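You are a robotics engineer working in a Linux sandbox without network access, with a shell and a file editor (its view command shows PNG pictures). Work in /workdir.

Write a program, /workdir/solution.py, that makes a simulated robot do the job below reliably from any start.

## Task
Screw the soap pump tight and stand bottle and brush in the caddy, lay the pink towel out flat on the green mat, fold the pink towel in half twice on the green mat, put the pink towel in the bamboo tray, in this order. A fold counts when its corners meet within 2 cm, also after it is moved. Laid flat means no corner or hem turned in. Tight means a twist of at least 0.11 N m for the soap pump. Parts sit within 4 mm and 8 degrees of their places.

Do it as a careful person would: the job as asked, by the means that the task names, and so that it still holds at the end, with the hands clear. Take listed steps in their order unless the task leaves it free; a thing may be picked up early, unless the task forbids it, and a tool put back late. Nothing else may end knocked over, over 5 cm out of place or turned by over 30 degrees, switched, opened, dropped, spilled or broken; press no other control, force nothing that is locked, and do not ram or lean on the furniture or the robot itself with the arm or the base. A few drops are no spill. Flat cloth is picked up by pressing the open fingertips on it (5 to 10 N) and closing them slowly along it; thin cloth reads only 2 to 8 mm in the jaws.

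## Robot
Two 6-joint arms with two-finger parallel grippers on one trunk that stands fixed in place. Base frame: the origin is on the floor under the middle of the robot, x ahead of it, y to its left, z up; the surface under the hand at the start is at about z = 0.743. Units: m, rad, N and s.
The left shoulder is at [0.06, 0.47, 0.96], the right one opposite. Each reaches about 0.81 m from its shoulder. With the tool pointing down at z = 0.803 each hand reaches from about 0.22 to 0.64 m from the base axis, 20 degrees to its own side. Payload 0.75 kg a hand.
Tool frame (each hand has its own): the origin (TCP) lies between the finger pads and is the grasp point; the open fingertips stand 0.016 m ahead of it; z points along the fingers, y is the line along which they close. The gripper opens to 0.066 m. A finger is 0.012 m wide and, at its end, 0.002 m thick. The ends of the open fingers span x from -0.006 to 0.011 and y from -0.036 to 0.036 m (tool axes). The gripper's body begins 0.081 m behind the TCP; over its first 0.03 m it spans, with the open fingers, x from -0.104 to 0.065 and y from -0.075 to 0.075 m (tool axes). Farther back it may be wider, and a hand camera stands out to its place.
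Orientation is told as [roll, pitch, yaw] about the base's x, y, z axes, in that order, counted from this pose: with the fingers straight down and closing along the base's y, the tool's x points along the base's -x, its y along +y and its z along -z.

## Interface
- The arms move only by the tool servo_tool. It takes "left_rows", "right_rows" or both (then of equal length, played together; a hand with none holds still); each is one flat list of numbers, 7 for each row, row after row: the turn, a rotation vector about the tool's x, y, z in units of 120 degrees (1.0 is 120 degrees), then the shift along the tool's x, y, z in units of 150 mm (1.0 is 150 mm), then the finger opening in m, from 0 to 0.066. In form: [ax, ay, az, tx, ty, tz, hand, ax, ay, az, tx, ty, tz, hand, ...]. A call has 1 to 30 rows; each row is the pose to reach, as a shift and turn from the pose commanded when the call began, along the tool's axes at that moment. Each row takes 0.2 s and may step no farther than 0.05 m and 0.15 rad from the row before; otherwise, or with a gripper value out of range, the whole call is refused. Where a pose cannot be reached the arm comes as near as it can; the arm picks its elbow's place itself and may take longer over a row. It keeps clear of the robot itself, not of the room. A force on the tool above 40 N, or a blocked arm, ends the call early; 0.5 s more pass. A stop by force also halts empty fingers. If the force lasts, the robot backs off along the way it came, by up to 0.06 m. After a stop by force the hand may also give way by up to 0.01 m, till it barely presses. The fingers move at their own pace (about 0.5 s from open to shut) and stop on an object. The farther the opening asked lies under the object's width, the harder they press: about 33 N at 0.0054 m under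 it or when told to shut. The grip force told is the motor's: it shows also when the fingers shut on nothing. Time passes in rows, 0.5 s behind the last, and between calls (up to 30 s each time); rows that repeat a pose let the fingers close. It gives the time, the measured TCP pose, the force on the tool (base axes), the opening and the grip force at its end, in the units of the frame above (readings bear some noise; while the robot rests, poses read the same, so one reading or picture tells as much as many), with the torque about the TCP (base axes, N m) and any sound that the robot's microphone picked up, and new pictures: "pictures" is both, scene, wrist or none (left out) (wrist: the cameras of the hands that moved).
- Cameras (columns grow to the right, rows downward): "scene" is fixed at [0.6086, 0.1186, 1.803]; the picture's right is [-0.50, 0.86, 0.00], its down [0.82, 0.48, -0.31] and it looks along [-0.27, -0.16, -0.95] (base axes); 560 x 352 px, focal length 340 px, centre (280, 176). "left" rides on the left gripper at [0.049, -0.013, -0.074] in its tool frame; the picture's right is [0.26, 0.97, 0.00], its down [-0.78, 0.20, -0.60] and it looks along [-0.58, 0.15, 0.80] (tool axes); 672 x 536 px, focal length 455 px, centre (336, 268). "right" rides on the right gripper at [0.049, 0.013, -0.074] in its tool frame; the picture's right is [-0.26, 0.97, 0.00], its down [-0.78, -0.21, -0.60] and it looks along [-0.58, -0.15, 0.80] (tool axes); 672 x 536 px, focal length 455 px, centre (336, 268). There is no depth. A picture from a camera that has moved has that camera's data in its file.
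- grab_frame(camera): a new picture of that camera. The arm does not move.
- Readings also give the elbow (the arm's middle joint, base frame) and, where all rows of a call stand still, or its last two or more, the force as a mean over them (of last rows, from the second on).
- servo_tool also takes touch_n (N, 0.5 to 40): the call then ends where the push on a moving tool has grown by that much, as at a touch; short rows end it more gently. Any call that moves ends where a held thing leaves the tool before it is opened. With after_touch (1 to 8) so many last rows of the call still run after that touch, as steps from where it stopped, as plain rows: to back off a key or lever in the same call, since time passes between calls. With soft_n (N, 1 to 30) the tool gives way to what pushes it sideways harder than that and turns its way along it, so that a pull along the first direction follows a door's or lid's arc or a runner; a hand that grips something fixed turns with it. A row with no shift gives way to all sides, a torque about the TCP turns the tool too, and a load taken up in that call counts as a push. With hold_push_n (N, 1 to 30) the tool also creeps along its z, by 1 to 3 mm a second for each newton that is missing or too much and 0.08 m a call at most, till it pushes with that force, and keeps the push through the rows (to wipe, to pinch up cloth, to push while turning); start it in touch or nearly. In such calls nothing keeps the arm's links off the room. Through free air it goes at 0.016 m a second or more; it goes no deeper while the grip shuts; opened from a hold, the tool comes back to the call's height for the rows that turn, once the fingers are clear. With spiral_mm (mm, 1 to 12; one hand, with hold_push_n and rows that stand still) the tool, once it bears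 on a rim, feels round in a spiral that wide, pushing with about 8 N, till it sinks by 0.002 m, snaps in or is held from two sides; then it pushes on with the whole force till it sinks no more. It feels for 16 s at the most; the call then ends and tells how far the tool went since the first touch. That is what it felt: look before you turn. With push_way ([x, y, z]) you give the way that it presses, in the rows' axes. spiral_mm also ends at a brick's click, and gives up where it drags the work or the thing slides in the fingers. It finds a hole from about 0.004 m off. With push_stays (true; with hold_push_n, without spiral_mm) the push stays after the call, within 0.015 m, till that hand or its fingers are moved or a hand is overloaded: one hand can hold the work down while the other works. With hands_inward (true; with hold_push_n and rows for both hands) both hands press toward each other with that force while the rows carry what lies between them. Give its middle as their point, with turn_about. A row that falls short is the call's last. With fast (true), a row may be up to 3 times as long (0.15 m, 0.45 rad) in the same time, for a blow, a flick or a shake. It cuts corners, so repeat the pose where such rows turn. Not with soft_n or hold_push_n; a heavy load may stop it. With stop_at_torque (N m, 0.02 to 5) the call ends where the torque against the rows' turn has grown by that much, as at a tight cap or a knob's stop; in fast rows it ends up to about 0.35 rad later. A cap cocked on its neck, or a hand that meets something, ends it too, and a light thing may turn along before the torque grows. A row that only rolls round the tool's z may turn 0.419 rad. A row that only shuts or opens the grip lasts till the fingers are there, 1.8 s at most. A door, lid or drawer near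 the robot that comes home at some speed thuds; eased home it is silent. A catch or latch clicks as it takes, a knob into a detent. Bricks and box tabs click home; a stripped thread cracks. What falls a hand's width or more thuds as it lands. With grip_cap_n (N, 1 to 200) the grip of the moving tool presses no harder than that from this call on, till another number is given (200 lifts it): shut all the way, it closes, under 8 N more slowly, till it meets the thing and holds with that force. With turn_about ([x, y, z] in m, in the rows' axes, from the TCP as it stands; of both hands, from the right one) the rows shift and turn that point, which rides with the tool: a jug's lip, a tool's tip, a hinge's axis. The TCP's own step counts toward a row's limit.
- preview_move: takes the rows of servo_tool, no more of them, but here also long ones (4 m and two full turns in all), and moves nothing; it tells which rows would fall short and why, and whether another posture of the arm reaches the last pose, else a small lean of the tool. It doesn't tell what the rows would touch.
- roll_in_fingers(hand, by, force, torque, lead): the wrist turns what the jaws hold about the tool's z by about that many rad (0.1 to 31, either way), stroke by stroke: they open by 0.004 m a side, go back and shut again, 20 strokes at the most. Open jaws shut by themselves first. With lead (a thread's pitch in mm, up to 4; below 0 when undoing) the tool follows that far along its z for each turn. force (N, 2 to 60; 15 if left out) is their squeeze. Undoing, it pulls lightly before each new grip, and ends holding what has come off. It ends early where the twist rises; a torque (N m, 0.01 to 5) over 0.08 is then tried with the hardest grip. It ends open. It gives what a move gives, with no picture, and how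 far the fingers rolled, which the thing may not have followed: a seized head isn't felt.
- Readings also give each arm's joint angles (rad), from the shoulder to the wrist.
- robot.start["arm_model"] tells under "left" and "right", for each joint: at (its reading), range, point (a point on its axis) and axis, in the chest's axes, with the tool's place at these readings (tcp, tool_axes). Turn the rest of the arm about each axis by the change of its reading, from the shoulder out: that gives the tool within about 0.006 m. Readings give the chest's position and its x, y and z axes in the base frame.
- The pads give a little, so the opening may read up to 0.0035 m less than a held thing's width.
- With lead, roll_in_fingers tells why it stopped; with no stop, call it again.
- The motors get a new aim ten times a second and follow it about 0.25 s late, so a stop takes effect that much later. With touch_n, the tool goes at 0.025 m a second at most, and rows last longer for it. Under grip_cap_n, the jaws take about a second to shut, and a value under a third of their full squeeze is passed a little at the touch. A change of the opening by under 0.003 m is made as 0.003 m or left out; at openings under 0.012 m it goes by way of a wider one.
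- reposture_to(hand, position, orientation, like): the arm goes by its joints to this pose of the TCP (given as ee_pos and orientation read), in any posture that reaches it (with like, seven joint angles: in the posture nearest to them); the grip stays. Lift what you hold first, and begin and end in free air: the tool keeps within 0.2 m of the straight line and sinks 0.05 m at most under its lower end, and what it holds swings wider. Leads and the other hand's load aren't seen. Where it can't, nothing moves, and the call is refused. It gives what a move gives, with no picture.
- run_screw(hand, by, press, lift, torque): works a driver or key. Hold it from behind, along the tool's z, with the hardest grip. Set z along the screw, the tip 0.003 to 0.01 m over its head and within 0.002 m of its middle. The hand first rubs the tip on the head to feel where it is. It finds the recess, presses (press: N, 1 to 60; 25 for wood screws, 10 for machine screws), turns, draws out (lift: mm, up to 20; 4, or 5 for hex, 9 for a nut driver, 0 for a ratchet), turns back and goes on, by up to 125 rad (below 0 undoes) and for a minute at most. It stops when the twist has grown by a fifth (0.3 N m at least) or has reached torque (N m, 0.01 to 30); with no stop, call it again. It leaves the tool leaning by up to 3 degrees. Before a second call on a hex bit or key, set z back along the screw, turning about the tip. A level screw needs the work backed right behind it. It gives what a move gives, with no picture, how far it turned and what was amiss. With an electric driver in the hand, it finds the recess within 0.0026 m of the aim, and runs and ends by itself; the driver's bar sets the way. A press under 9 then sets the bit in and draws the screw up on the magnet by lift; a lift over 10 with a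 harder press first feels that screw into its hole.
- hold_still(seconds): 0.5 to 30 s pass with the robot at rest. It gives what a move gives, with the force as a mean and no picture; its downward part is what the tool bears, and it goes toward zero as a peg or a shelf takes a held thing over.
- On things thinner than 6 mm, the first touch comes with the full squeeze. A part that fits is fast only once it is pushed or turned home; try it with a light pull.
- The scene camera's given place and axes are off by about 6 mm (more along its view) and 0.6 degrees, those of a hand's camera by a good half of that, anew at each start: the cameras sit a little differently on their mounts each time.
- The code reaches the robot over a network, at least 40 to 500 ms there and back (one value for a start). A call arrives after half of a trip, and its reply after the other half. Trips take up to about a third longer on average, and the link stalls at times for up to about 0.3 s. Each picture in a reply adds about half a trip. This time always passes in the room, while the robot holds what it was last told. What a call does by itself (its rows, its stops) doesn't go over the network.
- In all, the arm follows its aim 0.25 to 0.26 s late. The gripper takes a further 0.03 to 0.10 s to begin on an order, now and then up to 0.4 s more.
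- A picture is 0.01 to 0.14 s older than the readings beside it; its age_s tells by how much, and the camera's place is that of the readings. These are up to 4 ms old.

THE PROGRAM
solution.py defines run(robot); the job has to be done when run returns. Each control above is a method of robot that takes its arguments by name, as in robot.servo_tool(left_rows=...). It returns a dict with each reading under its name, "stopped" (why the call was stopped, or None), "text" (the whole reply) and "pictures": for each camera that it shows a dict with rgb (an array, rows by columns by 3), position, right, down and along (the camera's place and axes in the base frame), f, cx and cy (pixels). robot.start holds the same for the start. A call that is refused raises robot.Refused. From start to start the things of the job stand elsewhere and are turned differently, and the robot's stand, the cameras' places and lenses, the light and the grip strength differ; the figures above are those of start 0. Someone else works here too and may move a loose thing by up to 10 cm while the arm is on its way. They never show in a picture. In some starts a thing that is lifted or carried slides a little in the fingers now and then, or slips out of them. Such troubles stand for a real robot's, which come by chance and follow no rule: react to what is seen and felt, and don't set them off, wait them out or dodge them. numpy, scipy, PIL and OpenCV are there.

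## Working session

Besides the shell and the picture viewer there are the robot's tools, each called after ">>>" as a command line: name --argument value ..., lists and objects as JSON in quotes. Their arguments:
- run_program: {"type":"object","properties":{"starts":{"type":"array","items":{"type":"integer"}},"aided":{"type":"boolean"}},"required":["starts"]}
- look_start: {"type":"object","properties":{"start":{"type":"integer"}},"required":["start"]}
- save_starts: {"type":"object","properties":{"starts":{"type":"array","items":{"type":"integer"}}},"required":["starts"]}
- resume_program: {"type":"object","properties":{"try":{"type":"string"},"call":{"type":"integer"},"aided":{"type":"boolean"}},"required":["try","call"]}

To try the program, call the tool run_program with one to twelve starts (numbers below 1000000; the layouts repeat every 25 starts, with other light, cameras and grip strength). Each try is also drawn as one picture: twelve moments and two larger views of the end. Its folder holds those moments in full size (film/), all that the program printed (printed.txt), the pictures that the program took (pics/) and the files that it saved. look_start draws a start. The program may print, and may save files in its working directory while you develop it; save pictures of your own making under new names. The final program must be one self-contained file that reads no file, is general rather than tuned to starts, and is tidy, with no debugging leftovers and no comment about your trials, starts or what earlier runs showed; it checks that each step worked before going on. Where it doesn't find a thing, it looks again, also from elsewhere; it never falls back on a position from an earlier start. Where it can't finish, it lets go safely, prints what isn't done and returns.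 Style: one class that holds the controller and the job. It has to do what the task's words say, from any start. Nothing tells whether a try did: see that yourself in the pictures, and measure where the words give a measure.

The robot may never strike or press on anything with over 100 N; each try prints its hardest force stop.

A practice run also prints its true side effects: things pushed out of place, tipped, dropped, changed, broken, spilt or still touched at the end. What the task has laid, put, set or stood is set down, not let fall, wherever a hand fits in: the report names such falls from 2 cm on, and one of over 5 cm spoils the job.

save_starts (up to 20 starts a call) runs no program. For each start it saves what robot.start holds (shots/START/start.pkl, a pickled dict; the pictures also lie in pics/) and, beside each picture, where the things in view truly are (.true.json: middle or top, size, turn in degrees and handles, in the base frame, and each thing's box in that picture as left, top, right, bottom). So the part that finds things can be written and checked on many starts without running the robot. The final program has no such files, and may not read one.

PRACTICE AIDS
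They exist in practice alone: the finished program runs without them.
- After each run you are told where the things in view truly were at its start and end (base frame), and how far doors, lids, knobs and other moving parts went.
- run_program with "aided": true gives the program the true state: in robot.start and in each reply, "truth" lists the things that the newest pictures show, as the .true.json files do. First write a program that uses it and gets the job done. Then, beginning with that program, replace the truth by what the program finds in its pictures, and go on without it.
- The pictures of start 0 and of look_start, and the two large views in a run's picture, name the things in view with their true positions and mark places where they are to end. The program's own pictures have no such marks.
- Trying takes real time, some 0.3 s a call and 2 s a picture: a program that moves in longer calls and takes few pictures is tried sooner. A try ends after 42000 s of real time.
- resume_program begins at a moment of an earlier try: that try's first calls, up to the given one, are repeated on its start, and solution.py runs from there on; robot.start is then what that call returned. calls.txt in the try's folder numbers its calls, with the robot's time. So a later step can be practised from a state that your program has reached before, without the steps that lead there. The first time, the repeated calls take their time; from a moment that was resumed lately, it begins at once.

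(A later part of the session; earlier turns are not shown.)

```bash
cd /workdir/dev; cat src/p_towel.py
```

```text
    # ------------------------------------------------------------ holding cloth

    def fingertip(self, hand):
        position, axes = self.goal(hand)
        return position + axes @ FINGERTIP

    def spin(self, hand):
        """How far the hand is rolled against the plane of its arm."""
        arm = self.arm[hand]
        return -arm.goal[5] * arm.links.sense[5] - arm.goal[3] * arm.links.sense[3] * np.cos(arm.goal[4])

    def unleaned(self, hand):
        """The tool's axes as they are turned now, but with the fingers straight down."""
        axes = self.goal(hand)[1]
        return turn(turn_between(axes[:, 2], -UP)) @ axes

    def reaching(self, hand, tip, axes):
        """These tool axes, swung outward just enough for the fingertips to reach a point."""
        hinge = level(self.outward(hand, tip) - np.pi / 2)
        for lean in np.radians(np.arange(0, 120, 3)):
            leaned = turn(lean * hinge) @ axes
            if self.within_reach(hand, tip - leaned @ FINGERTIP, leaned):
                return leaned
        raise Failure(f"the {hand} hand cannot reach {np.round(tip, 3)}")

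    def pinch_axes(self, hand, tip, closing, freedom=0.0, roll=0.0):
        """A tool that closes about along a heading; roll lowers the finger that lies toward that heading."""
        out = self.outward(hand, tip)
        options = sorted(((lean, off, flip) for lean in np.radians(np.arange(-20, 53, 4)) for flip in (0, np.pi)
                          for off in np.linspace(-freedom, freedom, 7 if freedom else 1)),
                         key=lambda option: abs(option[0]) + 0.7 * abs(option[1]) + 0.1 * option[2])
        for margin, roll in ((0.012, roll), (0.003, roll), (0.003, roll / 2), (0.0, 0.0)):
            for lean, off, flip in options:
                yaw = out + wrap(closing + off - np.pi / 2 - out, np.pi)
                axes = turn(roll * level(closing + off + np.pi / 2)) @ tool_axes(yaw + flip, lean, yaw)
                if abs(wrap(yaw + flip - out)) < 2.2 and all(
                        self.has_room(tip + 0.012 * UP + shift * level(closing) - axes @ FINGERTIP, axes, 0.0, None, margin, hand)
                        for shift in (-0.012, 0.012)):
                    return axes
        raise Failure(f"the {hand} hand cannot reach {np.round(tip, 3)}")

    def trace(self, tips, axes=None, step=0.03, **options):
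        """Leads the fingertips of one or both hands through lists of points, in step with each other."""
        legs = {hand: [] for hand in tips}
        for hand, points in tips.items():
            joints = self.arm[hand].goal
            for point, frame in zip(points, axes[hand] if axes else [self.unleaned(hand)] * len(points)):
                frame = self.reaching(hand, point, frame)
                leg = np.array([joints] + self.line(hand, point - frame @ FINGERTIP, frame, step / 3, joints))
                legs[hand].append(leg)
                joints = leg[-1]
        counts = [round(max(max(1, (len(leg) - 1) * max(1 / 3, np.abs(np.diff(leg, axis=0)).max() / 0.28)) for leg in both))
                  for both in zip(*legs.values())]
        return self.follow({hand: [row for leg, count in zip(legs[hand], counts) for row in resampled(leg, count)]
                            for hand in tips}, **options)

    def carry_cloth(self, tips, axes=None, step=0.04):
        stopped = self.trace(tips, axes, step)
        if not all(self.holds_cloth(hand) for hand in tips):
            raise Failure("the towel slipped from the fingers")
        if stopped:
            raise Failure("the towel could not be moved")

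    def come_over(self, grips):
        """Brings open hands through free air to above their grips."""
        paths = {}
        for hand, grip in grips.items():
            top = at_height(grip.middles[0], SAFE_Z)
            frame = self.reaching(hand, top, grip.axes)
            paths[hand] = self.arc(hand, self.solve(hand, top - frame @ FINGERTIP, frame))
        self.follow(paths, dict.fromkeys(grips, OPEN))
        for hand in grips:
            if not self.arm[hand].sure:
                self.resync(hand)

    def rise(self, *hands):
        self.trace({hand: [at_height(self.fingertip(hand), max(SAFE_Z, self.fingertip(hand)[2]))] for hand in hands}, step=0.045)

    def slide_fingers(self, middles, opening, **options):
        """Moves the fingers steadily to an opening while their middle goes through points, one for each row."""
        paths, openings = {}, {}
        for hand, points in middles.items():
            arm, axes = self.arm[hand], self.reaching(hand, points[-1], self.goal(hand)[1])
            paths[hand] = [self.line(hand, point - axes @ FINGERTIP, axes)[-1] for point in [*points, points[-1], points[-1]]]
            openings[hand] = np.r_[np.linspace(arm.opening, opening, len(points) + 1)[1:], opening, opening]
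        return self.follow(paths, openings, free=False, **options)

    def press(self, tips, axes, opening):
        """Lowers the fingertips toward points until they press on something. Returns how much higher they aim then."""
        axes = {hand: [frame] * 2 for hand, frame in axes.items()}
        self.trace({hand: [tip + 0.04 * UP, tip + 0.015 * UP] for hand, tip in tips.items()}, axes,
                   openings=dict.fromkeys(tips, opening))
        give = {hand: PRESS * np.clip((norm((tip - self.arm[hand].links.shoulder)[:2]) / 0.52) ** 2, 0.5, 1.3)
                for hand, tip in tips.items()}
        rise = {hand: -give[hand] for hand in tips}
        before = {hand: self.reading[hand + "_contact_force"][2] for hand in tips}
        for _ in range(3):
            stopped = self.trace({hand: [tip + rise[hand] * UP] for hand, tip in tips.items()}, axes, 0.008, free=False)
            if stopped:
                return {hand: self.fingertip(hand)[2] - tip[2] - give[hand] for hand, tip in tips.items()}
            errors = {hand: self.pose(hand)[0][2] - self.goal(hand)[0][2] - give[hand] for hand in tips}
            self.say("press", mm(list(errors.values())), "rise", mm(list(rise.values())), [mm(self.pose(hand)[0] - self.goal(hand)[0]).tolist() for hand in tips], "F", [round(self.reading[hand + "_contact_force"][2] - before[hand]) for hand in tips])
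            rise = {hand: rise[hand] + errors[hand] for hand in tips}
            if all(errors[hand] > -0.35 * give[hand] for hand in tips):
                break
        return rise

    def shut(self, hands, rows):
        """Closes the fingers steadily while the arms stand still."""
        tracks = {hand: np.c_[np.tile(self.arm[hand].command, (rows + 3, 1)),
                              np.r_[np.linspace(self.arm[hand].opening, 0, rows + 1), 0, 0]] for hand in hands}
        for hand in hands:
            self.arm[hand].opening = 0.0
        self.play(tracks, grip_cap_n=200)

    def pinch(self, grips):
        """Presses the open fingertips on the cloth, closes them along it, and lifts them a little."""
        axes = {hand: grip.axes for hand, grip in grips.items()}
        span = max(grip.span for grip in grips.values())
        rise = self.press({hand: grip.middles[0] for hand, grip in grips.items()}, axes, span)
        stopped = self.slide_fingers({hand: grip.middles[1:] + rise[hand] * UP for hand, grip in grips.items()},
                                     0.0 if len(grip_rows := [*grips.values()][0].middles) > 2 else span, grip_cap_n=200)
        if stopped or len(grip_rows) == 2:
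            self.shut(grips, 3 if stopped else 9)
        self.trace({hand: [self.fingertip(hand) + grip.lift] for hand, grip in grips.items()},
                   {hand: [axes[hand]] for hand in grips}, 0.015, free=False)
        for hand in grips:
            if not self.arm[hand].sure:
                self.resync(hand)
        self.say("width", [float(mm(self.width(hand))) for hand in grips], [mm(self.pose(h)[0] - self.goal(h)[0]).tolist() for h in grips])
        return all(self.holds_cloth(hand) for hand in grips)

    def top_grip(self, hand, point, closing, freedom, layers):
        """A grip in which both fingers gather the cloth between them."""
        axes = self.pinch_axes(hand, at_height(point, MAT_Z), closing, freedom)
        point = at_height(point, MAT_Z + layers * LAYER + 0.005 * abs(axes[2, 0]))
        return SimpleNamespace(middles=np.array([point, point]), axes=axes, span=0.054, lift=0.03 * UP)

    def edge_grip(self, hand, edge, outward, span=0.054, roll=0.1, height=0.005, freedom=0.0):
        """A grip in which one finger holds the cloth down to a height while the other sweeps its edge up against it."""
        edge = at_height(edge, MAT_Z)
        axes = self.pinch_axes(hand, edge - 0.035 * outward, heading(outward), freedom, roll)
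        across = axes[:, 1] * np.sign(axes[:, 1] @ outward)
        inner = at_height(edge + 0.006 * unit(at_height(across, 0)) - span * across, MAT_Z + 0.005 * abs(axes[2, 0]))
        middles = [inner + opening / 2 * across + max(height, -opening * across[2]) * UP for opening in np.linspace(span, 0, 11)]
        return SimpleNamespace(middles=np.array(middles), axes=axes, span=span, lift=0.03 * (UP - outward))

    def holds_cloth(self, hand):
        return 0.001 < self.width(hand) < 0.03

    def lay_down(self, ends, way, drop, axes=None):
        """Lifts the held cloth, which hangs down by a drop, and lays it down behind the hands as they go one way to their ends."""
        axes = axes or {hand: self.unleaned(hand) for hand in ends}
        starts = {hand: at_height(end - (drop + 0.055) * way, MAT_Z + drop + 0.02) for hand, end in ends.items()}
        self.carry_cloth({hand: [at_height(self.fingertip(hand), start[2] + 0.03), start + 0.035 * UP, start]
                          for hand, start in starts.items()}, {hand: [self.unleaned(hand), axes[hand], axes[hand]] for hand in ends})
        self.tw()
        self.carry_cloth({hand: [starts[hand] + 0.07 * way - 0.04 * UP, end - 0.03 * way + 0.02 * UP, end]
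                          for hand, end in ends.items()}, {hand: [axes[hand]] * 3 for hand in ends}, 0.025)
        self.tw()

    def release_cloth(self, ways, opening, stroke=0.0):
        """Opens the hands so that the finger on one side moves away and the other follows by a stroke, and lifts them."""
        across = {hand: at_height(self.goal(hand)[1][:, 1], 0) for hand in ways}
        shifts = np.linspace(0, opening / 2 + stroke, 6)[1:, None]
        self.slide_fingers({hand: self.fingertip(hand) + shifts * np.sign(across[hand] @ way) * across[hand]
                            for hand, way in ways.items()}, opening)
        self.rise(*ways)

    def watch(self, hand, target, distance, slant=0.4, bearing=None):
        """A picture of a target from a hand's camera, taken as steeply as the arm allows."""
        camera = self.arm[hand].camera
        bearing = self.outward(hand, target) if bearing is None else bearing
        for slant in np.arange(slant, 1.7, 0.05):
            ahead, axes = tool_axes(bearing, slant)[:, 2], tool_axes(bearing, slant - 0.62)
            axes = turn(turn_between(axes @ camera.axes[:, 2], ahead)) @ axes
            position = target - distance * ahead - axes @ camera.position
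            if self.within_reach(hand, position, axes):
                break
        self.travel(hand, position, axes, OPEN)
        return self.look(hand)

    def on_mat(self, x, y, z=0.0):
        return at_height(self.mat, MAT_Z) + about_z(self.mat[2]) @ [x, y, z]

    def survey(self, layers=1):
        """The towel as the scene camera shows it with the arms out of the way."""
        self.park(*HANDS)
        self.scene = self.look("scene")
        sheet = sheet_of(cloth_map([self.scene], MAT_Z + LAYER * (layers + 1) / 4)[0])
        self.say("sheet", mm(sheet.middle), mm(sheet.size), "area %.3f" % (sheet.area / TOWEL.prod()), np.round([corner_angle(sheet, c) for c in sheet.corners], 2), [has_open_edge(sheet, s) for s in (-1, 1)], lies_flat(sheet)); self.tw()
        return sheet

    # ------------------------------------------------------------ spreading the towel

    def grab_heap(self, sheet):
        """Takes the towel by the tip that sticks out most, or else anywhere. Returns the hand that holds it."""
        middle = sheet.points.mean(0)
        hand = "left" if middle[1] > 0.05 else "right"
        for attempt in range(4):
            cloth = cloth_map([self.watch(hand, middle, 0.42)], MAT_Z + 0.008)[0]
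            if attempt == 0:
                points = GRID[cloth]
                far = points[np.argmax(norm(points - points.mean(0)))]
                tip, inward = cloth_tip(cloth, unit(far - points.mean(0)), far)
                place = tip + 0.028 * inward, heading(inward) + np.pi / 2, 0.6
            else:
                depth = cv2.distanceTransform(cloth.astype(np.uint8), cv2.DIST_L2, 5) * CELL
                points = GRID[depth > min(0.01 + 0.015 * attempt, 0.8 * depth.max())]
                point = points[np.argmin(norm(points - [0.4, 0.2 * SIDE[hand], 0]))]
                place = point, self.outward(hand, point) + np.pi / 2, 0.4
            self.say("heap", attempt, mm(place[0]))
            try:
                grip = self.top_grip(hand, *place, 1 + (attempt > 0))
            except Failure:
                continue
            if self.pinch({hand: grip}):
                return hand
        raise Failure("the towel could not be picked up")

    def take_lowest_corner(self, holder, taker, bite):
        """Lifts the towel clear by one hand, and the other takes its lowest corner from below. Returns how far down that hung."""
        side = SIDE[holder]
        top = np.array([0.38, 0.1 * side, 1.45])
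        self.carry_cloth({holder: [at_height(top, 1.08), top]}, step=0.045)
        plumb = self.fingertip(holder), UP
        for aside in (0.0, -0.5, 0.4):
            first = lowest_ray(self.watch(taker, top - 0.46 * UP, 0.38, 1.5, 1.65 * side))
            tip = meeting_point([first, plumb], [1, 0.01])
            axes = tool_axes(self.outward(taker, tip) + aside * side, np.pi / 2)
            self.swing(taker, tip - 0.03 * UP - 0.16 * axes[:, 2], axes)
            tip = meeting_point([first, plumb, lowest_ray(self.look(taker))], [1, 0.01, 3])
            self.move(taker, tip - 0.015 * UP - 0.075 * axes[:, 2], step=0.025)
            view = self.look(taker)
            tip = meeting_point([first, plumb, lowest_ray(view)], [1, 0.01, 3])
            aim = hanging_middle(view, tip, axes[:, 2], bite) + 0.012 * axes[:, 2] - PAD_X * axes[:, 0]
            self.say("tip", mm(tip), mm(aim - tip)); self.tw()
            path = self.line(taker, aim - 0.015 * UP, step=0.025)
            self.follow({taker: path + path[-1:] + self.line(taker, aim + bite * UP, step=0.014, start=path[-1])})
            self.look(taker)
            self.set_fingers(taker, 0.0, 4, grip_cap_n=200)
            self.say("length", int(1000 * norm(tip - plumb[0])), "width", mm(self.width(taker))); self.tw()
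            if self.holds_cloth(taker):
                return norm(tip - plumb[0])
            self.move(taker, tip - 0.13 * axes[:, 2], opening=OPEN)
        raise Failure("the towel's corner could not be taken")

    def side_by_side(self, holder):
        """Brings the hands from one over the other to the same height, the fingers down."""
        ends, paths = {}, {}
        self.carry_cloth({holder: [self.fingertip(holder) + [0, 0.04 * SIDE[holder], -0.09]]})
        for hand in HANDS:
            tip = np.array([0.36, 0.15 * SIDE[hand], 1.1])
            axes = self.reaching(hand, tip, self.unleaned(hand))
            ends[hand] = self.solve(hand, tip - axes @ FINGERTIP, axes)
        count = max(len(self.arc(hand, ends[hand])) for hand in HANDS)
        stopped = self.follow({hand: resampled(np.array([self.arm[hand].goal, ends[hand]]), count) for hand in HANDS})
        if stopped or not all(self.holds_cloth(hand) for hand in HANDS):
            raise Failure("the towel slipped from the fingers")

    def take_diagonal(self, sheet):
        """Passes the towel from hand to hand until they hold opposite corners. Returns the span that makes it taut."""
        hand, span = self.grab_heap(sheet), 0.465
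        for enough, bite in ((0.49, 0.024), (0.455, 0.024), (0.45, 0.024), (1.0, 0.06), (1.0, 0.024), (0.45, 0.024), (0.43, 0.024)):
            other = HANDS[hand == "left"]
            length = self.take_lowest_corner(hand, other, bite)
            self.side_by_side(hand)
            if length > enough:
                return span
            self.set_fingers(hand, OPEN)
            hand, span = other, 0.487
        raise Failure("the towel's corners were not found")

    def lay_out(self, side, span, height, drop, axes=None):
        """Lays the towel on the mat by the corners of a long edge, which ends on the near (-1) or far (1) side."""
        ahead = np.clip(0.4 - self.mat[0], -0.02, 0.02) + side * (drop - TOWEL[0] / 2)
        self.lay_down({hand: self.on_mat(ahead, SIDE[hand] * span / 2 - 0.01, height) for hand in HANDS},
                      side * level(self.mat[2]), drop, axes)
        self.release_cloth({hand: np.array([side, 0.5 * SIDE[hand], 0]) for hand in HANDS}, 0.04, 0.02)

    def shake_out(self, sheet):
        """Finds opposite corners, lays the towel down by them, and changes one for a corner of a long edge."""
        span, middle = self.take_diagonal(sheet), self.mat[1] - 0.03
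        self.lay_down({hand: np.array([0.51, middle + SIDE[hand] * span / 2, MAT_Z + 0.02]) for hand in HANDS}, level(0), 0.25)
        hand, tip = top_flap(self.look("scene"), middle)
        self.release_cloth({hand: level(SIDE[hand] * np.pi / 2)}, 0.05)
        for _ in range(3):
            view = self.watch(hand, at_height(tip, MAT_Z), 0.33)
            tip, inward = cloth_tip(cloth_map([view], MAT_Z + 0.005)[0], level(SIDE[hand] * np.radians(160)), tip)
            self.say("flap", hand, mm(tip), inward)
            if self.pinch({hand: self.edge_grip(hand, tip + 0.003 * inward, -inward, freedom=0.6)}):
                return self.lay_out(-1, 0.39, 0.016, 0.278)
        raise Failure("the towel's corner could not be picked up")

    def lift_edge(self, corners, side):
        """Takes a long edge by its two corners. Returns the way along it."""
        along = unit(corners["left"] - corners["right"])
        grips = {hand: self.edge_grip(hand, corners[hand] - SIDE[hand] * INSET * along, side * np.cross(along, UP))
                 for hand in HANDS}
        self.come_over(grips)
        if not self.pinch(grips):
            raise Failure("the towel's corners could not be picked up")
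        self.tw()
        return along

    def lay_again(self, sheet, side):
        """Lifts the towel by the two free corners of a long edge, so that whatever is turned in falls open."""
        along = self.lift_edge({hand: sheet.corners[side, SIDE[hand]] for hand in HANDS}, side)
        span = min(norm(self.fingertip("left") - self.fingertip("right")) + 0.02, TOWEL[1] + 0.008 - 2 * INSET)
        swing = about_z(self.mat[2] + np.pi / 2 - heading(along))
        self.lay_out(side, span, 0.012, 0.255, {hand: swing @ self.unleaned(hand) for hand in HANDS})

    def spread_towel(self):
        """Returns the towel once it lies flat on the mat."""
        side = 1
        for _ in range(6):
            sheet = self.survey()
            if lies_flat(sheet) and np.all(np.abs(sheet.points - self.on_mat(0, 0))[:, :2] < MAT_HALF + 0.004):
                return sheet
            sides = [one for one in (side, -side) if has_open_edge(sheet, one)]
            if sides:
                self.lay_again(sheet, sides[0])
            else:
                self.shake_out(sheet)
            side = -sides[0] if sides else 1
        raise Failure("the towel does not come to lie flat")

    def drop_towel(self):
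        """After a step has failed: lowers what the hands still hold onto the mat, and lets go."""
        holding = [hand for hand in HANDS if self.holds_cloth(hand)]
        for hand in HANDS:
            if hand not in holding:
                self.set_fingers(hand, OPEN)
                self.rise(hand)
                self.park(hand)
        if holding:
            self.rise(*holding)
            apart = (len(holding) - 1) * 0.13
            self.trace({hand: [self.on_mat(0, SIDE[hand] * (apart or 0.08), height) for height in (0.3, 0.05)] for hand in holding})
            self.release_cloth({hand: SIDE[hand] * level(np.pi / 2) for hand in holding}, OPEN)

    # ------------------------------------------------------------ folding the towel

    def close_map(self, hand, spot, layers, distance=0.36):
        """The towel as a hand's camera shows it from over a spot; the scene camera fills in the rest."""
        return cloth_map([self.scene, self.watch(hand, at_height(spot, MAT_Z), distance, 0.1, 0.0)], MAT_Z + layers * LAYER / 2)[0]

    def place_hands(self, paths, axes, ways, stroke):
        """Carries held cloth through lists of points, stops exactly at the last, and lets go."""
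        self.carry_cloth(paths, axes, 0.02)
        self.follow({hand: [self.arm[hand].goal] for hand in paths})
        self.say("placed", [mm(self.pose(h)[0] - self.goal(h)[0]).tolist() for h in paths]); self.tw()
        self.release_cloth(ways, max(map(self.width, ways)) + 0.03, stroke)

    def fold_long(self, sheet):
        """Carries the far corners over onto the near ones."""
        corners = {-1: {}, 1: {}}
        for hand in HANDS:
            cloth = self.close_map(hand, (sheet.corners[1, SIDE[hand]] + sheet.corners[-1, SIDE[hand]]) / 2, 1)
            for side in corners:
                corners[side][hand] = corner_near(cloth, sheet.corners[side, SIDE[hand]], (sheet.axes * [side, SIDE[hand], 0]).T[:2])
        self.say("corners", [mm(c[:2]).tolist() for s in corners.values() for c in s.values()]); self.tw()
        first = self.lift_edge(corners[1], 1)
        along = unit(corners[-1]["left"] - corners[-1]["right"])
        across, paths = np.cross(along, UP), {}
        span = norm(corners[1]["left"] - corners[1]["right"]) - 2 * INSET
        for hand in HANDS:
            start = self.fingertip(hand)
            end = (corners[-1]["left"] + corners[-1]["right"]) / 2 + (SIDE[hand] * span / 2 - 0.004) * along + 0.047 * across
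            paths[hand] = [at_height(start + share * (end - start), MAT_Z + height)
                           for share, height in ((0.3, 0.085), (0.55, 0.095), (0.8, 0.06), (0.95, 0.028), (1, 0.018))]
        swing = about_z(heading(along) - heading(first))
        self.place_hands(paths, {hand: [swing @ self.unleaned(hand)] * 5 for hand in HANDS}, dict.fromkeys(HANDS, -across), 0.0)

    def fold_across(self, sheet):
        """Carries the left end of the doubled towel over onto its right end."""
        across, along = sheet.axes[:, 0], sheet.axes[:, 1]
        span, roll, height = self.option("across", (0.054, 0.2, 0.011), (0.062, 0.28, 0.008), (0.046, 0.3, 0.008))
        corner = corner_near(self.close_map("left", sheet.corners[-1, 1] + 0.05 * across, 2, 0.3), sheet.corners[-1, 1], [-across, along])
        grips = {"left": self.edge_grip("left", corner + 0.055 * across, along, span, roll, height)}
        self.say("corner", mm(corner))
        self.come_over(grips)
        if not self.pinch(grips):
            raise Failure("the towel could not be picked up")
        self.tw(); self.look("left")
        axes = self.unleaned("left")
        apex = np.array([self.fingertip("left")[0], 0.235, MAT_Z + 0.22])
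        self.carry_cloth({"left": [at_height(self.fingertip("left"), MAT_Z + 0.14), apex, apex - 0.06 * along - 0.02 * UP]}, {"left": [axes] * 3}, 0.025)
        self.tw()
        cloth = cloth_map([self.look("scene")], MAT_Z + LAYER)[0] & (GRID[..., 1] < 0.06)
        base, bite = sheet_of(cloth), (corner - grips["left"].middles[-1]) @ along
        across, along = base.axes[:, 0], base.axes[:, 1]
        corner = corner_near(cloth, base.corners[-1, -1], [-across, -along])
        self.say("base", mm(corner), mm(base.size), along)
        end = at_height(corner + 0.055 * across + (bite - 0.004) * along, MAT_Z + 0.028)
        self.place_hands({"left": [end + 0.03 * along + 0.025 * UP, end]}, {"left": [base.axes @ sheet.axes.T @ axes] * 2},
                         {"left": -along}, 0.027)

    def move_stack(self, sheet, middle, way):
        """Takes the folded towel by its open end, and lays it round a point with that end facing one way."""
        across, outward = sheet.axes[:, 0], -sheet.axes[:, 1]
        span, roll, height = self.option("stack", (0.066, 0.4, 0.014), (0.066, 0.58, 0.016), (0.066, 0.3, 0.012))
        corner = corner_near(self.close_map("right", sheet.corners[-1, -1] + 0.05 * across, 3, 0.3), sheet.corners[-1, -1], [-across, outward])
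        grip = self.edge_grip("right", corner + 0.06 * across + 0.002 * outward, outward, span, roll, height)
        self.say("corner", mm(corner), mm(grip.middles[-1]))
        self.come_over({"right": grip})
        if not self.pinch({"right": grip}):
            raise Failure("the towel could not be picked up")
        self.tw(); self.look("right")
        swing = about_z(heading(way) - heading(outward))
        here, axes = grip.middles[-1], swing @ grip.axes
        end = at_height(middle + swing @ (here - sheet.middle) + 0.008 * way, middle[2] + 0.026)
        self.carry_cloth({"right": [at_height(here - back * outward, MAT_Z + rise) for back, rise in ((0.12, 0.15), (0.15, 0.24))]},
                         {"right": [grip.axes] * 2}, 0.025)
        self.tw()
        self.carry_cloth({"right": [at_height(end - 0.18 * way, MAT_Z + 0.24)]}, {"right": [axes]}, 0.025)
        self.tw()
        self.place_hands({"right": [at_height(end - 0.175 * way, MAT_Z + 0.185), end - 0.03 * way + 0.02 * UP, end]},
                         {"right": [axes] * 3}, {"right": way}, 0.025)

    def stow(self, sheet):
        if not self.notice(self.look("scene"), TRAY):
            raise Failure("the tray was not found")
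        floor, frame = self.things[TRAY.name]
        self.move_stack(sheet, floor + 0.006 * UP, frame[:, 0] * np.sign(frame[0, 0]))
```

```bash
cd /workdir/dev; cat src/m_things.py
```

```text
    # ------------------------------------------------------------ finding the small things

    def drawn(self, view, *shapes):
        """The part of a picture that these things cover, with a margin."""
        parts = [placed(self.things[shape.name], part) for shape in shapes if shape.name in self.things
                 for part in shape.parts + shape.bulk]
        return cv2.dilate(silhouette(view, parts).view(np.uint8), np.ones((7, 7), np.uint8)) > 0

    def notice(self, view, shape, track=False):
        """Notes where a thing rests, if a picture shows it. Tracking, its last pose is tried first."""
        last, pose, quality = self.things.get(shape.name), None, 0
        hidden = self.drawn(view, *[CADDY] * (shape is PUMP))
        if track:
            pose, quality = fit_outline(view, shape, last, CLOSE_BY, hidden)
            pose = at_height(pose[0], last[0][2]), pose[1]
        if quality < 0.75:
            pose = find(view, shape, self.mat, hidden)
            if pose is not None and shape in (PUMP, DISPENSER) and pose[1][2, 2] > 0.9 and view.name != "scene":
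                pose = pose[0], facing_nozzle(view, pose[0] + (shape is DISPENSER) * SCREWED)
        if pose is not None:
            self.things[shape.name] = pose
        self.seen(shape, pose, quality)
        return pose is not None

    def middle(self, shape):
        return placed(self.things[shape.name], shape.middle)

    def upright(self, shape):
        return self.things[shape.name][1][2, 2] > 0.9

    def locate(self, shape):
        """Looks for a thing where it was last, then with the scene camera, then all over the table."""
        def close_look(spot):
            distance = norm((spot - self.arm["left"].links.shoulder)[:2])
            return self.notice(self.watch("left", spot, 0.3, np.clip(2 * distance - 0.45, 0, 0.4)), shape, shape is FILLED)

        if shape.name in self.things and close_look(self.middle(shape)):
            return
        self.park("left")
        if self.notice(self.look("scene"), shape) and close_look(self.middle(shape)):
            return
        for x, y in ((0.3, 0.4), (0.47, 0.4), (0.64, 0.4), (0.64, 0.22), (0.47, 0.22), (0.3, 0.22), (0.3, 0.03), (0.47, 0.03)):
            if close_look(np.array([x, y, TABLE_Z + 0.03])) and close_look(self.middle(shape)):
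                return
        raise Failure(f"the {shape.name} was not found")

    # ------------------------------------------------------------ taking, carrying and setting down

    def columns(self, but):
        """Upright cylinders (x, y, top, radius) that hold the small things, except one."""
        return np.array([[*placed(pose, np.array(middle)) + radius * UP, radius] for name, pose in self.things.items()
                         if SHAPES[name] is not but for middle, radius in SHAPES[name].columns]).reshape(-1, 4)

    def has_room(self, position, axes, opening, shape, margin, hand="left"):
        """Whether a hand can come to a pose from above without touching anything but a thing."""
        if not all(self.within_reach(hand, position + rise * UP, axes) for rise in (0, 0.035)):
            return False
        points, columns = placed((position, axes), gripper_points(opening)), self.columns(shape)
        beside = norm(points[:, None, :2] - columns[:, :2]) - columns[:, 3]
        platform = np.maximum(points[:, 0] - PLATFORM_X, points[:, 2] - PLATFORM_Z)
        own_base = norm((points - self.arm[hand].links.shoulder)[:, :2]) - BASE_RADIUS
        return (np.all(np.maximum(beside, 2 * (points[:, 2:] - columns[:, 2])) > margin)
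                and min(platform.min(), own_base.min()) > margin
                and points[:, 2].min() > ground_height(self.mat, position) + 0.001)

    def upright_grips(self, shape, feet, grip, opening):
        """Tool poses with one common lean that hold a round thing standing at each of several places."""
        for margin in (0.014, 0.007, 0.0):
            for lean in np.radians(sorted(range(-32, 53, 4), key=lambda lean: abs(lean - 1))):
                poses = []
                for foot in feet:
                    frames = (tool_axes(self.outward("left", foot) + spin, lean)
                              for spin in np.radians(sorted(range(-135, 136, 15), key=abs)))
                    options = ((foot + grip[0] * UP - axes @ [PAD_X, 0, grip[1]], axes) for axes in frames)
                    poses.append(next((pose for pose in options if self.has_room(*pose, opening, shape, margin)), None))
                if all(poses):
                    return poses
        raise Failure(f"there is no room to hold the {shape.name}")

    def collar_grip(self, shape, pose, height):
        """A tool pose over the pump's collar, with the nozzle between the fingers."""
        out = self.outward("left", pose[0])
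        for lean in np.radians(np.arange(0, 30, 4)):
            for flip in (0, np.pi):
                axes = tool_axes(out + flip + wrap(heading(pose[1][:, 0]) - out, np.pi), lean, out)
                if self.upright(shape) and self.has_room(pose[0] + height * UP, axes, 0.055, shape, 0.002):
                    return pose[0] + height * UP, axes
        raise Failure(f"there is no room to hold the {shape.name}")

    def take(self, shape, plan, opening, force, hover):
        """Grips a thing with the left hand as a plan for its pose says, following it if it is moved meanwhile."""
        for _ in range(4):
            position, axes = plan(self.things[shape.name])
            self.travel("left", self.pulled_in("left", position - hover * axes[:, 2] + 0.012 * axes[:, 0], axes), axes, opening)
            for _ in range(2):
                if not self.notice(self.look("left"), shape, track=True):
                    self.locate(shape)
                    break
                target, frame = plan(self.things[shape.name])
                if norm(target - position) > 0.012 or norm(turn_of(frame @ axes.T)) > 0.3:
                    break
                position, axes = target, frame
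                self.move("left", position - 0.8 * hover * axes[:, 2], axes)
            else:
                return self.close_on(shape, position, axes, force)
        raise Failure(f"the {shape.name} could not be approached")

    def close_on(self, shape, position, axes, force):
        """The last stretch of a grip, corrected by a look between the fingers."""
        expected = self.things[shape.name]
        stopped = self.move("left", position, axes, step=0.012)
        pose, quality = fit_outline(self.look("left"), shape, expected, CLOSE_BY, reach=0.005)
        self.seen(shape, pose, quality)
        if stopped or quality < 0.4:
            raise Failure(f"the {shape.name} is not between the fingers")
        shift = placed(pose, shape.middle) - placed(expected, shape.middle)
        self.move("left", position + np.clip(shift, [-0.01, -0.01, 0], 0.01))
        self.settle("left", 0.0012, 0.002, 4)
        origin, frame = in_frame(self.pose("left"), pose)
        width = self.set_fingers("left", 0.0, 7, grip_cap_n=force)
        self.say("grip", shape.name, mm(width), mm(origin))
        if abs(width - shape.width) > 0.005:
            raise Failure(f"the {shape.name} could not be gripped")
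        self.held = origin - np.array([0, origin[1] - frame[1, 2] * (origin @ frame[:, 2]), 0]), frame
        self.cargo, self.things[shape.name] = shape, pose

    def foot(self):
        return placed(self.pose("left"), self.held[0])

    def check_hold(self):
        shape = self.cargo
        self.things[shape.name] = compose(self.pose("left"), self.held)
        if self.width("left") < shape.width - 0.008:
            self.cargo = None
            raise Failure(f"the {shape.name} slipped from the fingers")

    def turned_like(self, axes):
        """The left tool's axes, turned about the vertical to face the way these do."""
        first = self.goal("left")[1]
        return about_z(heading((axes @ first.T)[:, 0])) @ first

    def carry(self, position, axes):
        """Carries the held thing to above a tool pose, by the way on which it can stay lowest."""
        shape, (start, first) = self.cargo, self.goal("left")
        columns, swing = self.columns(shape), heading((axes @ first.T)[:, 0])
        spin = self.spin("left") + swing - wrap(self.outward("left", position) - self.outward("left", start))
        swing += wrap(spin) - spin
        body = placed(compose((start, first), self.held), np.vstack(shape.parts + shape.bulk))
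        under, radius = start[2] - body[:, 2].min(), norm((body - self.foot())[:, :2]).max()
        shares = np.linspace(0, 1, 2 + int(max(norm(position - start) / 0.022, abs(swing) / 0.12)))
        frames = [about_z(share * swing) @ first for share in shares]
        aside = np.cross(unit(at_height(position - start, 0)), UP)
        options = []
        for bow in np.linspace(-0.16, 0.16, 9):
            points = start + shares[:, None] * (position - start) + bow * np.sin(np.pi * shares)[:, None] * aside
            feet = points + [frame @ self.held[0] for frame in frames]
            near = norm(feet[:, None, :2] - columns[:, :2]) < columns[:, 3] + radius + 0.02
            floor = np.where(near, columns[:, 2], MAT_Z).max(1, initial=MAT_Z) + 0.015 + under
            floor[-1] = max(floor[-1], position[2])
            points[:, 2] = (floor - 0.02 * np.maximum(np.abs(np.subtract.outer(*[np.arange(len(floor))] * 2)) - 1, 0)).max(1)
            fine = all(self.has_room(point, frame, shape.width, shape, 0.004) for point, frame in zip(points[1:-1], frames[1:-1]))
            options.append((points[:, 2].mean() + 0.05 * abs(bow) + (not fine), points))
        cost, points = min(options, key=lambda option: option[0])
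        if cost > 1.5:
            points = options[4][1]
            points[:, 2] = np.maximum(points[:, 2], columns[:, 2].max() + 0.015 + under)
        path = []
        for point, frame in zip(points, frames):
            path += self.line("left", self.pulled_in("left", point, frame), frame, 0.033, path[-1] if path else None)
        stopped = self.follow({"left": path})
        self.check_hold()
        if stopped:
            raise Failure(f"the way of the {shape.name} was blocked")

    def put_down(self, foot, axes=None):
        """Carries the held thing's foot to a spot of the mat and sets it down there."""
        here, first = self.goal("left")
        if axes is None:
            swing = self.outward("left", foot) - self.outward("left", here) - self.spin("left")
            frames = [about_z(swing + extra) @ first for extra in np.radians(sorted(range(-135, 136, 15), key=abs))]
            axes = next((frame for frame in frames
                         if self.has_room(foot - frame @ self.held[0], frame, OPEN, self.cargo, 0.005)), frames[0])
        self.carry(foot - axes @ self.held[0], axes)
        self.set_down(foot - axes @ self.held[0])

    def set_down(self, position):
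        """Lowers what the left hand holds until it rests, and lets go."""
        shape = self.cargo
        self.move("left", position + 0.008 * UP, step=0.01)
        self.settle("left", 0.003, 0.002, 2)
        self.check_hold()
        self.move("left", position - 0.001 * UP, step=0.003, free=False)
        self.things[shape.name] = compose((position, self.goal("left")[1]), self.held)
        self.let_go()

    def let_go(self):
        """Opens the left hand and draws it back from what stands between its fingers."""
        self.cargo = None
        self.set_fingers("left", min(OPEN, max(self.arm["left"].opening, self.width("left") + 0.022)), 4)
        here, axes = self.goal("left")
        if here[2] < SAFE_Z:
            self.move("left", self.pulled_in("left", here - 0.07 * axes[:, 2], axes), step=0.02)

    def recover(self):
        """After a step has failed: sets down what is held, and gets both hands clear."""
        if self.cargo:
            lying = not self.upright(self.cargo)
            spot = LYING_SPOT + 0.02 * UP if lying else BOTTLE_SPOT if self.cargo in (BOTTLE, DISPENSER) else STANDING_SPOT
            self.resync("left")
            try:
                self.put_down(spot)
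            except Failure:
                pass
        self.let_go()
        if self.goal("right")[0][2] < SAFE_Z:
            self.release_bottle()

    def persist(self, step, *arguments, attempts=4):
        """Does a step, and begins it anew where it fails."""
        for attempt in range(attempts):
            try:
                return step(*arguments)
            except Failure as failure:
                self.say("RETRY", failure)
                self.recover()
                if attempt == attempts - 1:
                    raise

    # ------------------------------------------------------------ fitting one thing into another

    def sight(self, base, mouth):
        """Measures the held thing and another in one picture. Returns the offset from its foot to a spot of the other."""
        shape, view = self.cargo, self.look("left")
        self.check_hold()
        pose, quality = fit_outline(view, shape, self.things[shape.name], IN_HAND, reach=0.005)
        self.seen(shape, pose, quality, self.things[shape.name])
        if quality > 0.6:
            self.things[shape.name], self.held = pose, in_frame(self.pose("left"), pose)
        hidden = self.drawn(view, *(other for other in SHAPES.values() if other not in (base, CADDY)))
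        pose, quality = fit_outline(view, base, self.things[base.name], CLOSE_BY * [1, 1, 0.5, 1, 1, 0.3], hidden)
        self.seen(base, pose, quality, self.things[base.name])
        if quality > 0.3:
            self.things[base.name] = pose
        elif base is FILLED:
            quality = fit_outline(view, DISPENSER, self.in_hole(DISPENSER, base), CLOSE_BY / 2, self.drawn(view, shape), 0.004)[1] / 2
        return placed(self.things[base.name], mouth) - self.foot(), quality

    def press_down(self, distance):
        """Lowers the left hand in short steps straight over its spot, until it has gone so far or bears on something."""
        spot = self.goal("left")[0]
        aim = spot.copy()
        for height in np.arange(0.004, distance + 0.008, 0.004):
            aim[2] = spot[2] - height
            stopped = self.move("left", aim, step=0.0021, free=False)
            drift = self.pose("left")[0] - at_height(spot, aim[2])
            if stopped or drift[2] > 0.006:
                return
            aim -= np.clip(0.5 * drift, -0.0008, 0.0008)

    def seat(self, base, mouth, axes, depth, play, aside=0.0):
        """Brings the held thing's foot over an opening of another thing and lowers it in by a depth."""
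        def aim(offset):
            frame = self.goal("left")[1]
            frame = turn(turn_between((frame @ self.held[1])[:, 2], UP)) @ frame
            return placed(self.things[base.name], mouth) + offset - frame @ self.held[0], frame

        axes = self.turned_like(axes)
        self.carry(placed(self.things[base.name], mouth) + 0.025 * UP + aside * axes[:, 0] - axes @ self.held[0], axes)
        self.set_fingers("left", 0.0, 4)
        if self.sight(base, mouth)[1] < 0.3:
            raise Failure(f"the {base.name} is not where it was")
        for nudge in ([0, 0, 0], [0, 0, 0], [1, 0, 0], [-1, 0, 0], [0, 1, 0], [0, -1, 0]):
            self.move("left", *aim(0.014 * UP), step=0.02)
            self.sight(base, mouth)
            self.move("left", *aim(0.005 * UP + play * axes @ nudge), step=0.005)
            self.settle("left", 0.0006, 0.003, 6)
            self.say("settled", mm(self.pose("left")[0] - self.goal("left")[0])); self.truth_line(self.cargo, base)
            self.press_down(depth + 0.005)
            sunk = self.sight(base, mouth)[0]
            self.say("sunk", mm(sunk)); self.truth_line(self.cargo, base)
            if sunk[2] > 0.3 * depth:
                return
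        raise Failure(f"the {self.cargo.name} does not go into its place")

    # ------------------------------------------------------------ the pump, the bottle and the brush

    def fetch_bottle(self):
        """Stands the bottle on the mat, where both hands reach it."""
        def grips(pose):
            return self.upright_grips(BOTTLE, [pose[0], BOTTLE_SPOT], (0.06, 0.0), OPEN)

        self.take(BOTTLE, lambda pose: grips(pose)[0], OPEN, 25, 0.085)
        self.put_down(BOTTLE_SPOT)

    def lay_pump(self):
        """Lays the pump on the mat with its head pointing away from the left shoulder."""
        def plan(pose):
            collar, along = placed(pose, 0.011 * UP), heading(pose[1][:, 2])
            out = self.outward("left", collar)
            for margin in (0.008, 0.0):
                for off, lean in sorted(((off, lean) for off in (0, -15, 15, -30, 30, -75, 75) for lean in range(0, 45, 4)),
                                        key=lambda option: 1.5 * abs(option[0]) + option[1]):
                    axes = tool_axes(along + np.radians(off), np.radians(lean), out)
                    for rise in (0.0, 0.003, 0.006):
                        position = collar + rise * UP - axes @ [PAD_X, 0, 0.007]
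                        if self.has_room(position, axes, 0.048, PUMP, margin):
                            return position, axes
            raise Failure("there is no room to hold the soap pump")

        self.take(PUMP, plan, 0.048, 15, 0.06)
        swing = about_z(self.outward("left", LYING_SPOT) - heading(self.things[PUMP.name][1][:, 2]))
        self.put_down(LYING_SPOT + 0.0195 * UP, swing @ self.goal("left")[1])

    def stand_pump(self):
        """Takes the lying pump with the hand leaning back, and swings it upright."""
        pose = self.things[PUMP.name]
        axes = tool_axes(heading(pose[1][:, 2]), np.radians(-38))
        position = placed(pose, 0.0125 * UP) - axes @ [PAD_X, 0, 0.008]
        self.travel("left", position - 0.04 * axes[:, 2], axes, 0.05)
        self.close_on(PUMP, position, axes, 10)
        frame = tool_axes(self.outward("left", STANDING_SPOT), np.radians(50))
        rim = placed(self.held, lathed((15.7, 0)))
        end = at_height(STANDING_SPOT - frame @ self.held[0], MAT_Z - (rim @ frame.T)[:, 2].min())
        path = self.line("left", position + 0.03 * UP)
        self.follow({"left": path + self.line("left", end + 0.025 * UP, frame, start=path[-1])})
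        self.set_down(end)

    def hold_bottle(self, shape):
        """The right hand grips the bottle from the side."""
        pose = self.things[shape.name]
        axes = tool_axes(self.outward("right", pose[0]) + 0.35, np.radians(85))
        grip = 0.066 * UP - axes @ [PAD_X, 0, 0.004]
        self.travel("right", pose[0] + grip - 0.08 * axes[:, 2] + 0.005 * UP, axes, OPEN)
        for back in (0.04, 0.0):
            pose, quality = fit_outline(self.look("right"), shape, pose, CLOSE_BY * [1, 1, 1.5, 3, 3, 1], reach=0.012)
            self.seen(shape, pose, quality, self.things[shape.name])
            if quality < 0.35:
                raise Failure("the soap bottle is not where it was")
            self.move("right", pose[0] + grip - back * axes[:, 2], step=0.012)
        self.settle("right", tries=3)
        if abs(self.set_fingers("right", 0.0, 7, grip_cap_n=25) - BOTTLE.width) > 0.005:
            raise Failure("the soap bottle could not be held")

    def release_bottle(self):
        self.set_fingers("right", OPEN)
        here, axes = self.goal("right")
        self.move("right", here - 0.08 * axes[:, 2], step=0.02)
        self.move("right", at_height(self.goal("right")[0], SAFE_Z))
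        self.park("right")

    def put_on_pump(self):
        """Brings the bottle and the pump to the mat, and seats the pump on the bottle's neck."""
        self.locate(BOTTLE)
        if norm((self.things[BOTTLE.name][0] - BOTTLE_SPOT)[:2]) > 0.02:
            self.fetch_bottle()
        for _ in range(4):
            self.locate(PUMP)
            pose = self.things[PUMP.name]
            if self.upright(PUMP):
                break
            aside = wrap(heading(pose[1][:, 2]) - self.outward("left", LYING_SPOT))
            if abs(aside) < 0.3 and norm((pose[0] - LYING_SPOT)[:2]) < 0.025:
                self.stand_pump()
            else:
                self.lay_pump()
        self.take(PUMP, lambda pose: self.collar_grip(PUMP, pose, COLLAR_GRIP), 0.055, 30, 0.065)
        self.hold_bottle(BOTTLE)
        self.seat(BOTTLE, NECK, tool_axes(self.outward("left", BOTTLE_SPOT) + 0.5), 0.0065, 0.0012)
        del self.things[PUMP.name]
        self.things[DISPENSER.name] = self.things.pop(BOTTLE.name)

    def take_dispenser(self):
        self.take(DISPENSER, lambda pose: self.collar_grip(DISPENSER, pose, SCREWED[2] + COLLAR_GRIP), 0.055, 30, 0.06)

    def regrip_collar(self, spot, back):
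        """Opens the left hand, turns it back by an angle, and takes the collar anew with the fingers upright."""
        position = at_height(spot, self.pose("left")[0][2])
        self.set_fingers("left", OPEN)
        self.move("left", position, self.unleaned("left"))
        self.roll("left", -back)
        if not self.arm["left"].sure:
            self.resync("left")
        self.move("left", position, self.unleaned("left"))
        self.settle("left", 0.0012, 0.002, 3)
        if abs(self.set_fingers("left", 0.0, 6, grip_cap_n=30) - PUMP.width) > 0.005:
            raise Failure("the soap pump could not be gripped")
        self.move("left", position - 0.003 * UP, free=False)

    def tighten(self, spot):
        """Screws the seated pump tight. The hand goes back by half turns, which keep the nozzle between its fingers."""
        if norm(self.goal("left")[1][:2, 2]) > 0.05:
            self.regrip_collar(spot, 0.0)
        stops = 0
        for _ in range(16):
            turned, stopped = self.roll("left", self.roll_room("left")[1], 0.2, stop_at_torque=0.2)
            self.say("stroke %.2f" % turned, mm(self.pose("left")[0]), mm(self.width("left")), (stopped or "")[:90]); self.truth_line(PUMP, BOTTLE)
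            if self.width("left") < PUMP.width - 0.005:
                raise Failure("the soap pump slipped from the fingers")
            stops = stops + 1 if stopped and turned < 0.6 else int(bool(stopped))
            if stops == 2:
                return
            if not stopped or self.roll_room("left")[1] < 1.0:
                self.regrip_collar(spot, np.pi)
        raise Failure("the soap pump does not get tight")

    def screw_on_pump(self):
        if DISPENSER.name in self.things:
            self.locate(DISPENSER)
            self.take_dispenser()
            self.cargo = None
            self.hold_bottle(DISPENSER)
        else:
            self.put_on_pump()
            self.cargo = None
        self.state("on")
        self.tighten(self.foot())
        self.let_go()
        self.release_bottle()

    def in_hole(self, shape, caddy):
        return placed(self.things[caddy.name], HOLES[shape.name] - 0.026 * UP), np.eye(3)

    def stand_in_caddy(self, shape, caddy):
        def grips(pose):
            return self.upright_grips(shape, [pose[0], self.in_hole(shape, caddy)[0] + 0.002 * UP], (0.055, 0.006), 0.05)

        self.locate(caddy)
        self.locate(shape)
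        if shape is BRUSH:
            self.take(shape, lambda pose: grips(pose)[0], 0.05, 25, 0.06)
            axes = grips(self.things[shape.name])[1][1]
        else:
            self.take_dispenser()
            out = self.outward("left", self.in_hole(shape, caddy)[0])
            axes = tool_axes(out + wrap(heading(self.things[caddy.name][1][:, 1]) - out, np.pi))
        self.seat(caddy, HOLES[shape.name], axes, 0.026, 0.003, 0.03)
        self.let_go()
        place = self.in_hole(shape, caddy)
        pose, quality = fit_outline(self.look("left"), shape, place, CLOSE_BY)
        self.seen(shape, pose, quality, place)
        if quality < 0.5 or norm(pose[0] - place[0]) > 0.012:
            raise Failure(f"the {shape.name} does not stand in the caddy")

    def fill_caddy(self):
        scene = self.look("scene")
        for shape in (CADDY, BOTTLE, BRUSH, PUMP):
            self.notice(scene, shape)
        self.persist(self.screw_on_pump)
        self.state("tight")
        self.persist(self.stand_in_caddy, DISPENSER, CADDY)
        del self.things[DISPENSER.name]
        self.things[FILLED.name] = self.things.pop(CADDY.name)
        self.persist(self.stand_in_caddy, BRUSH, FILLED)
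        self.rise("left")
```

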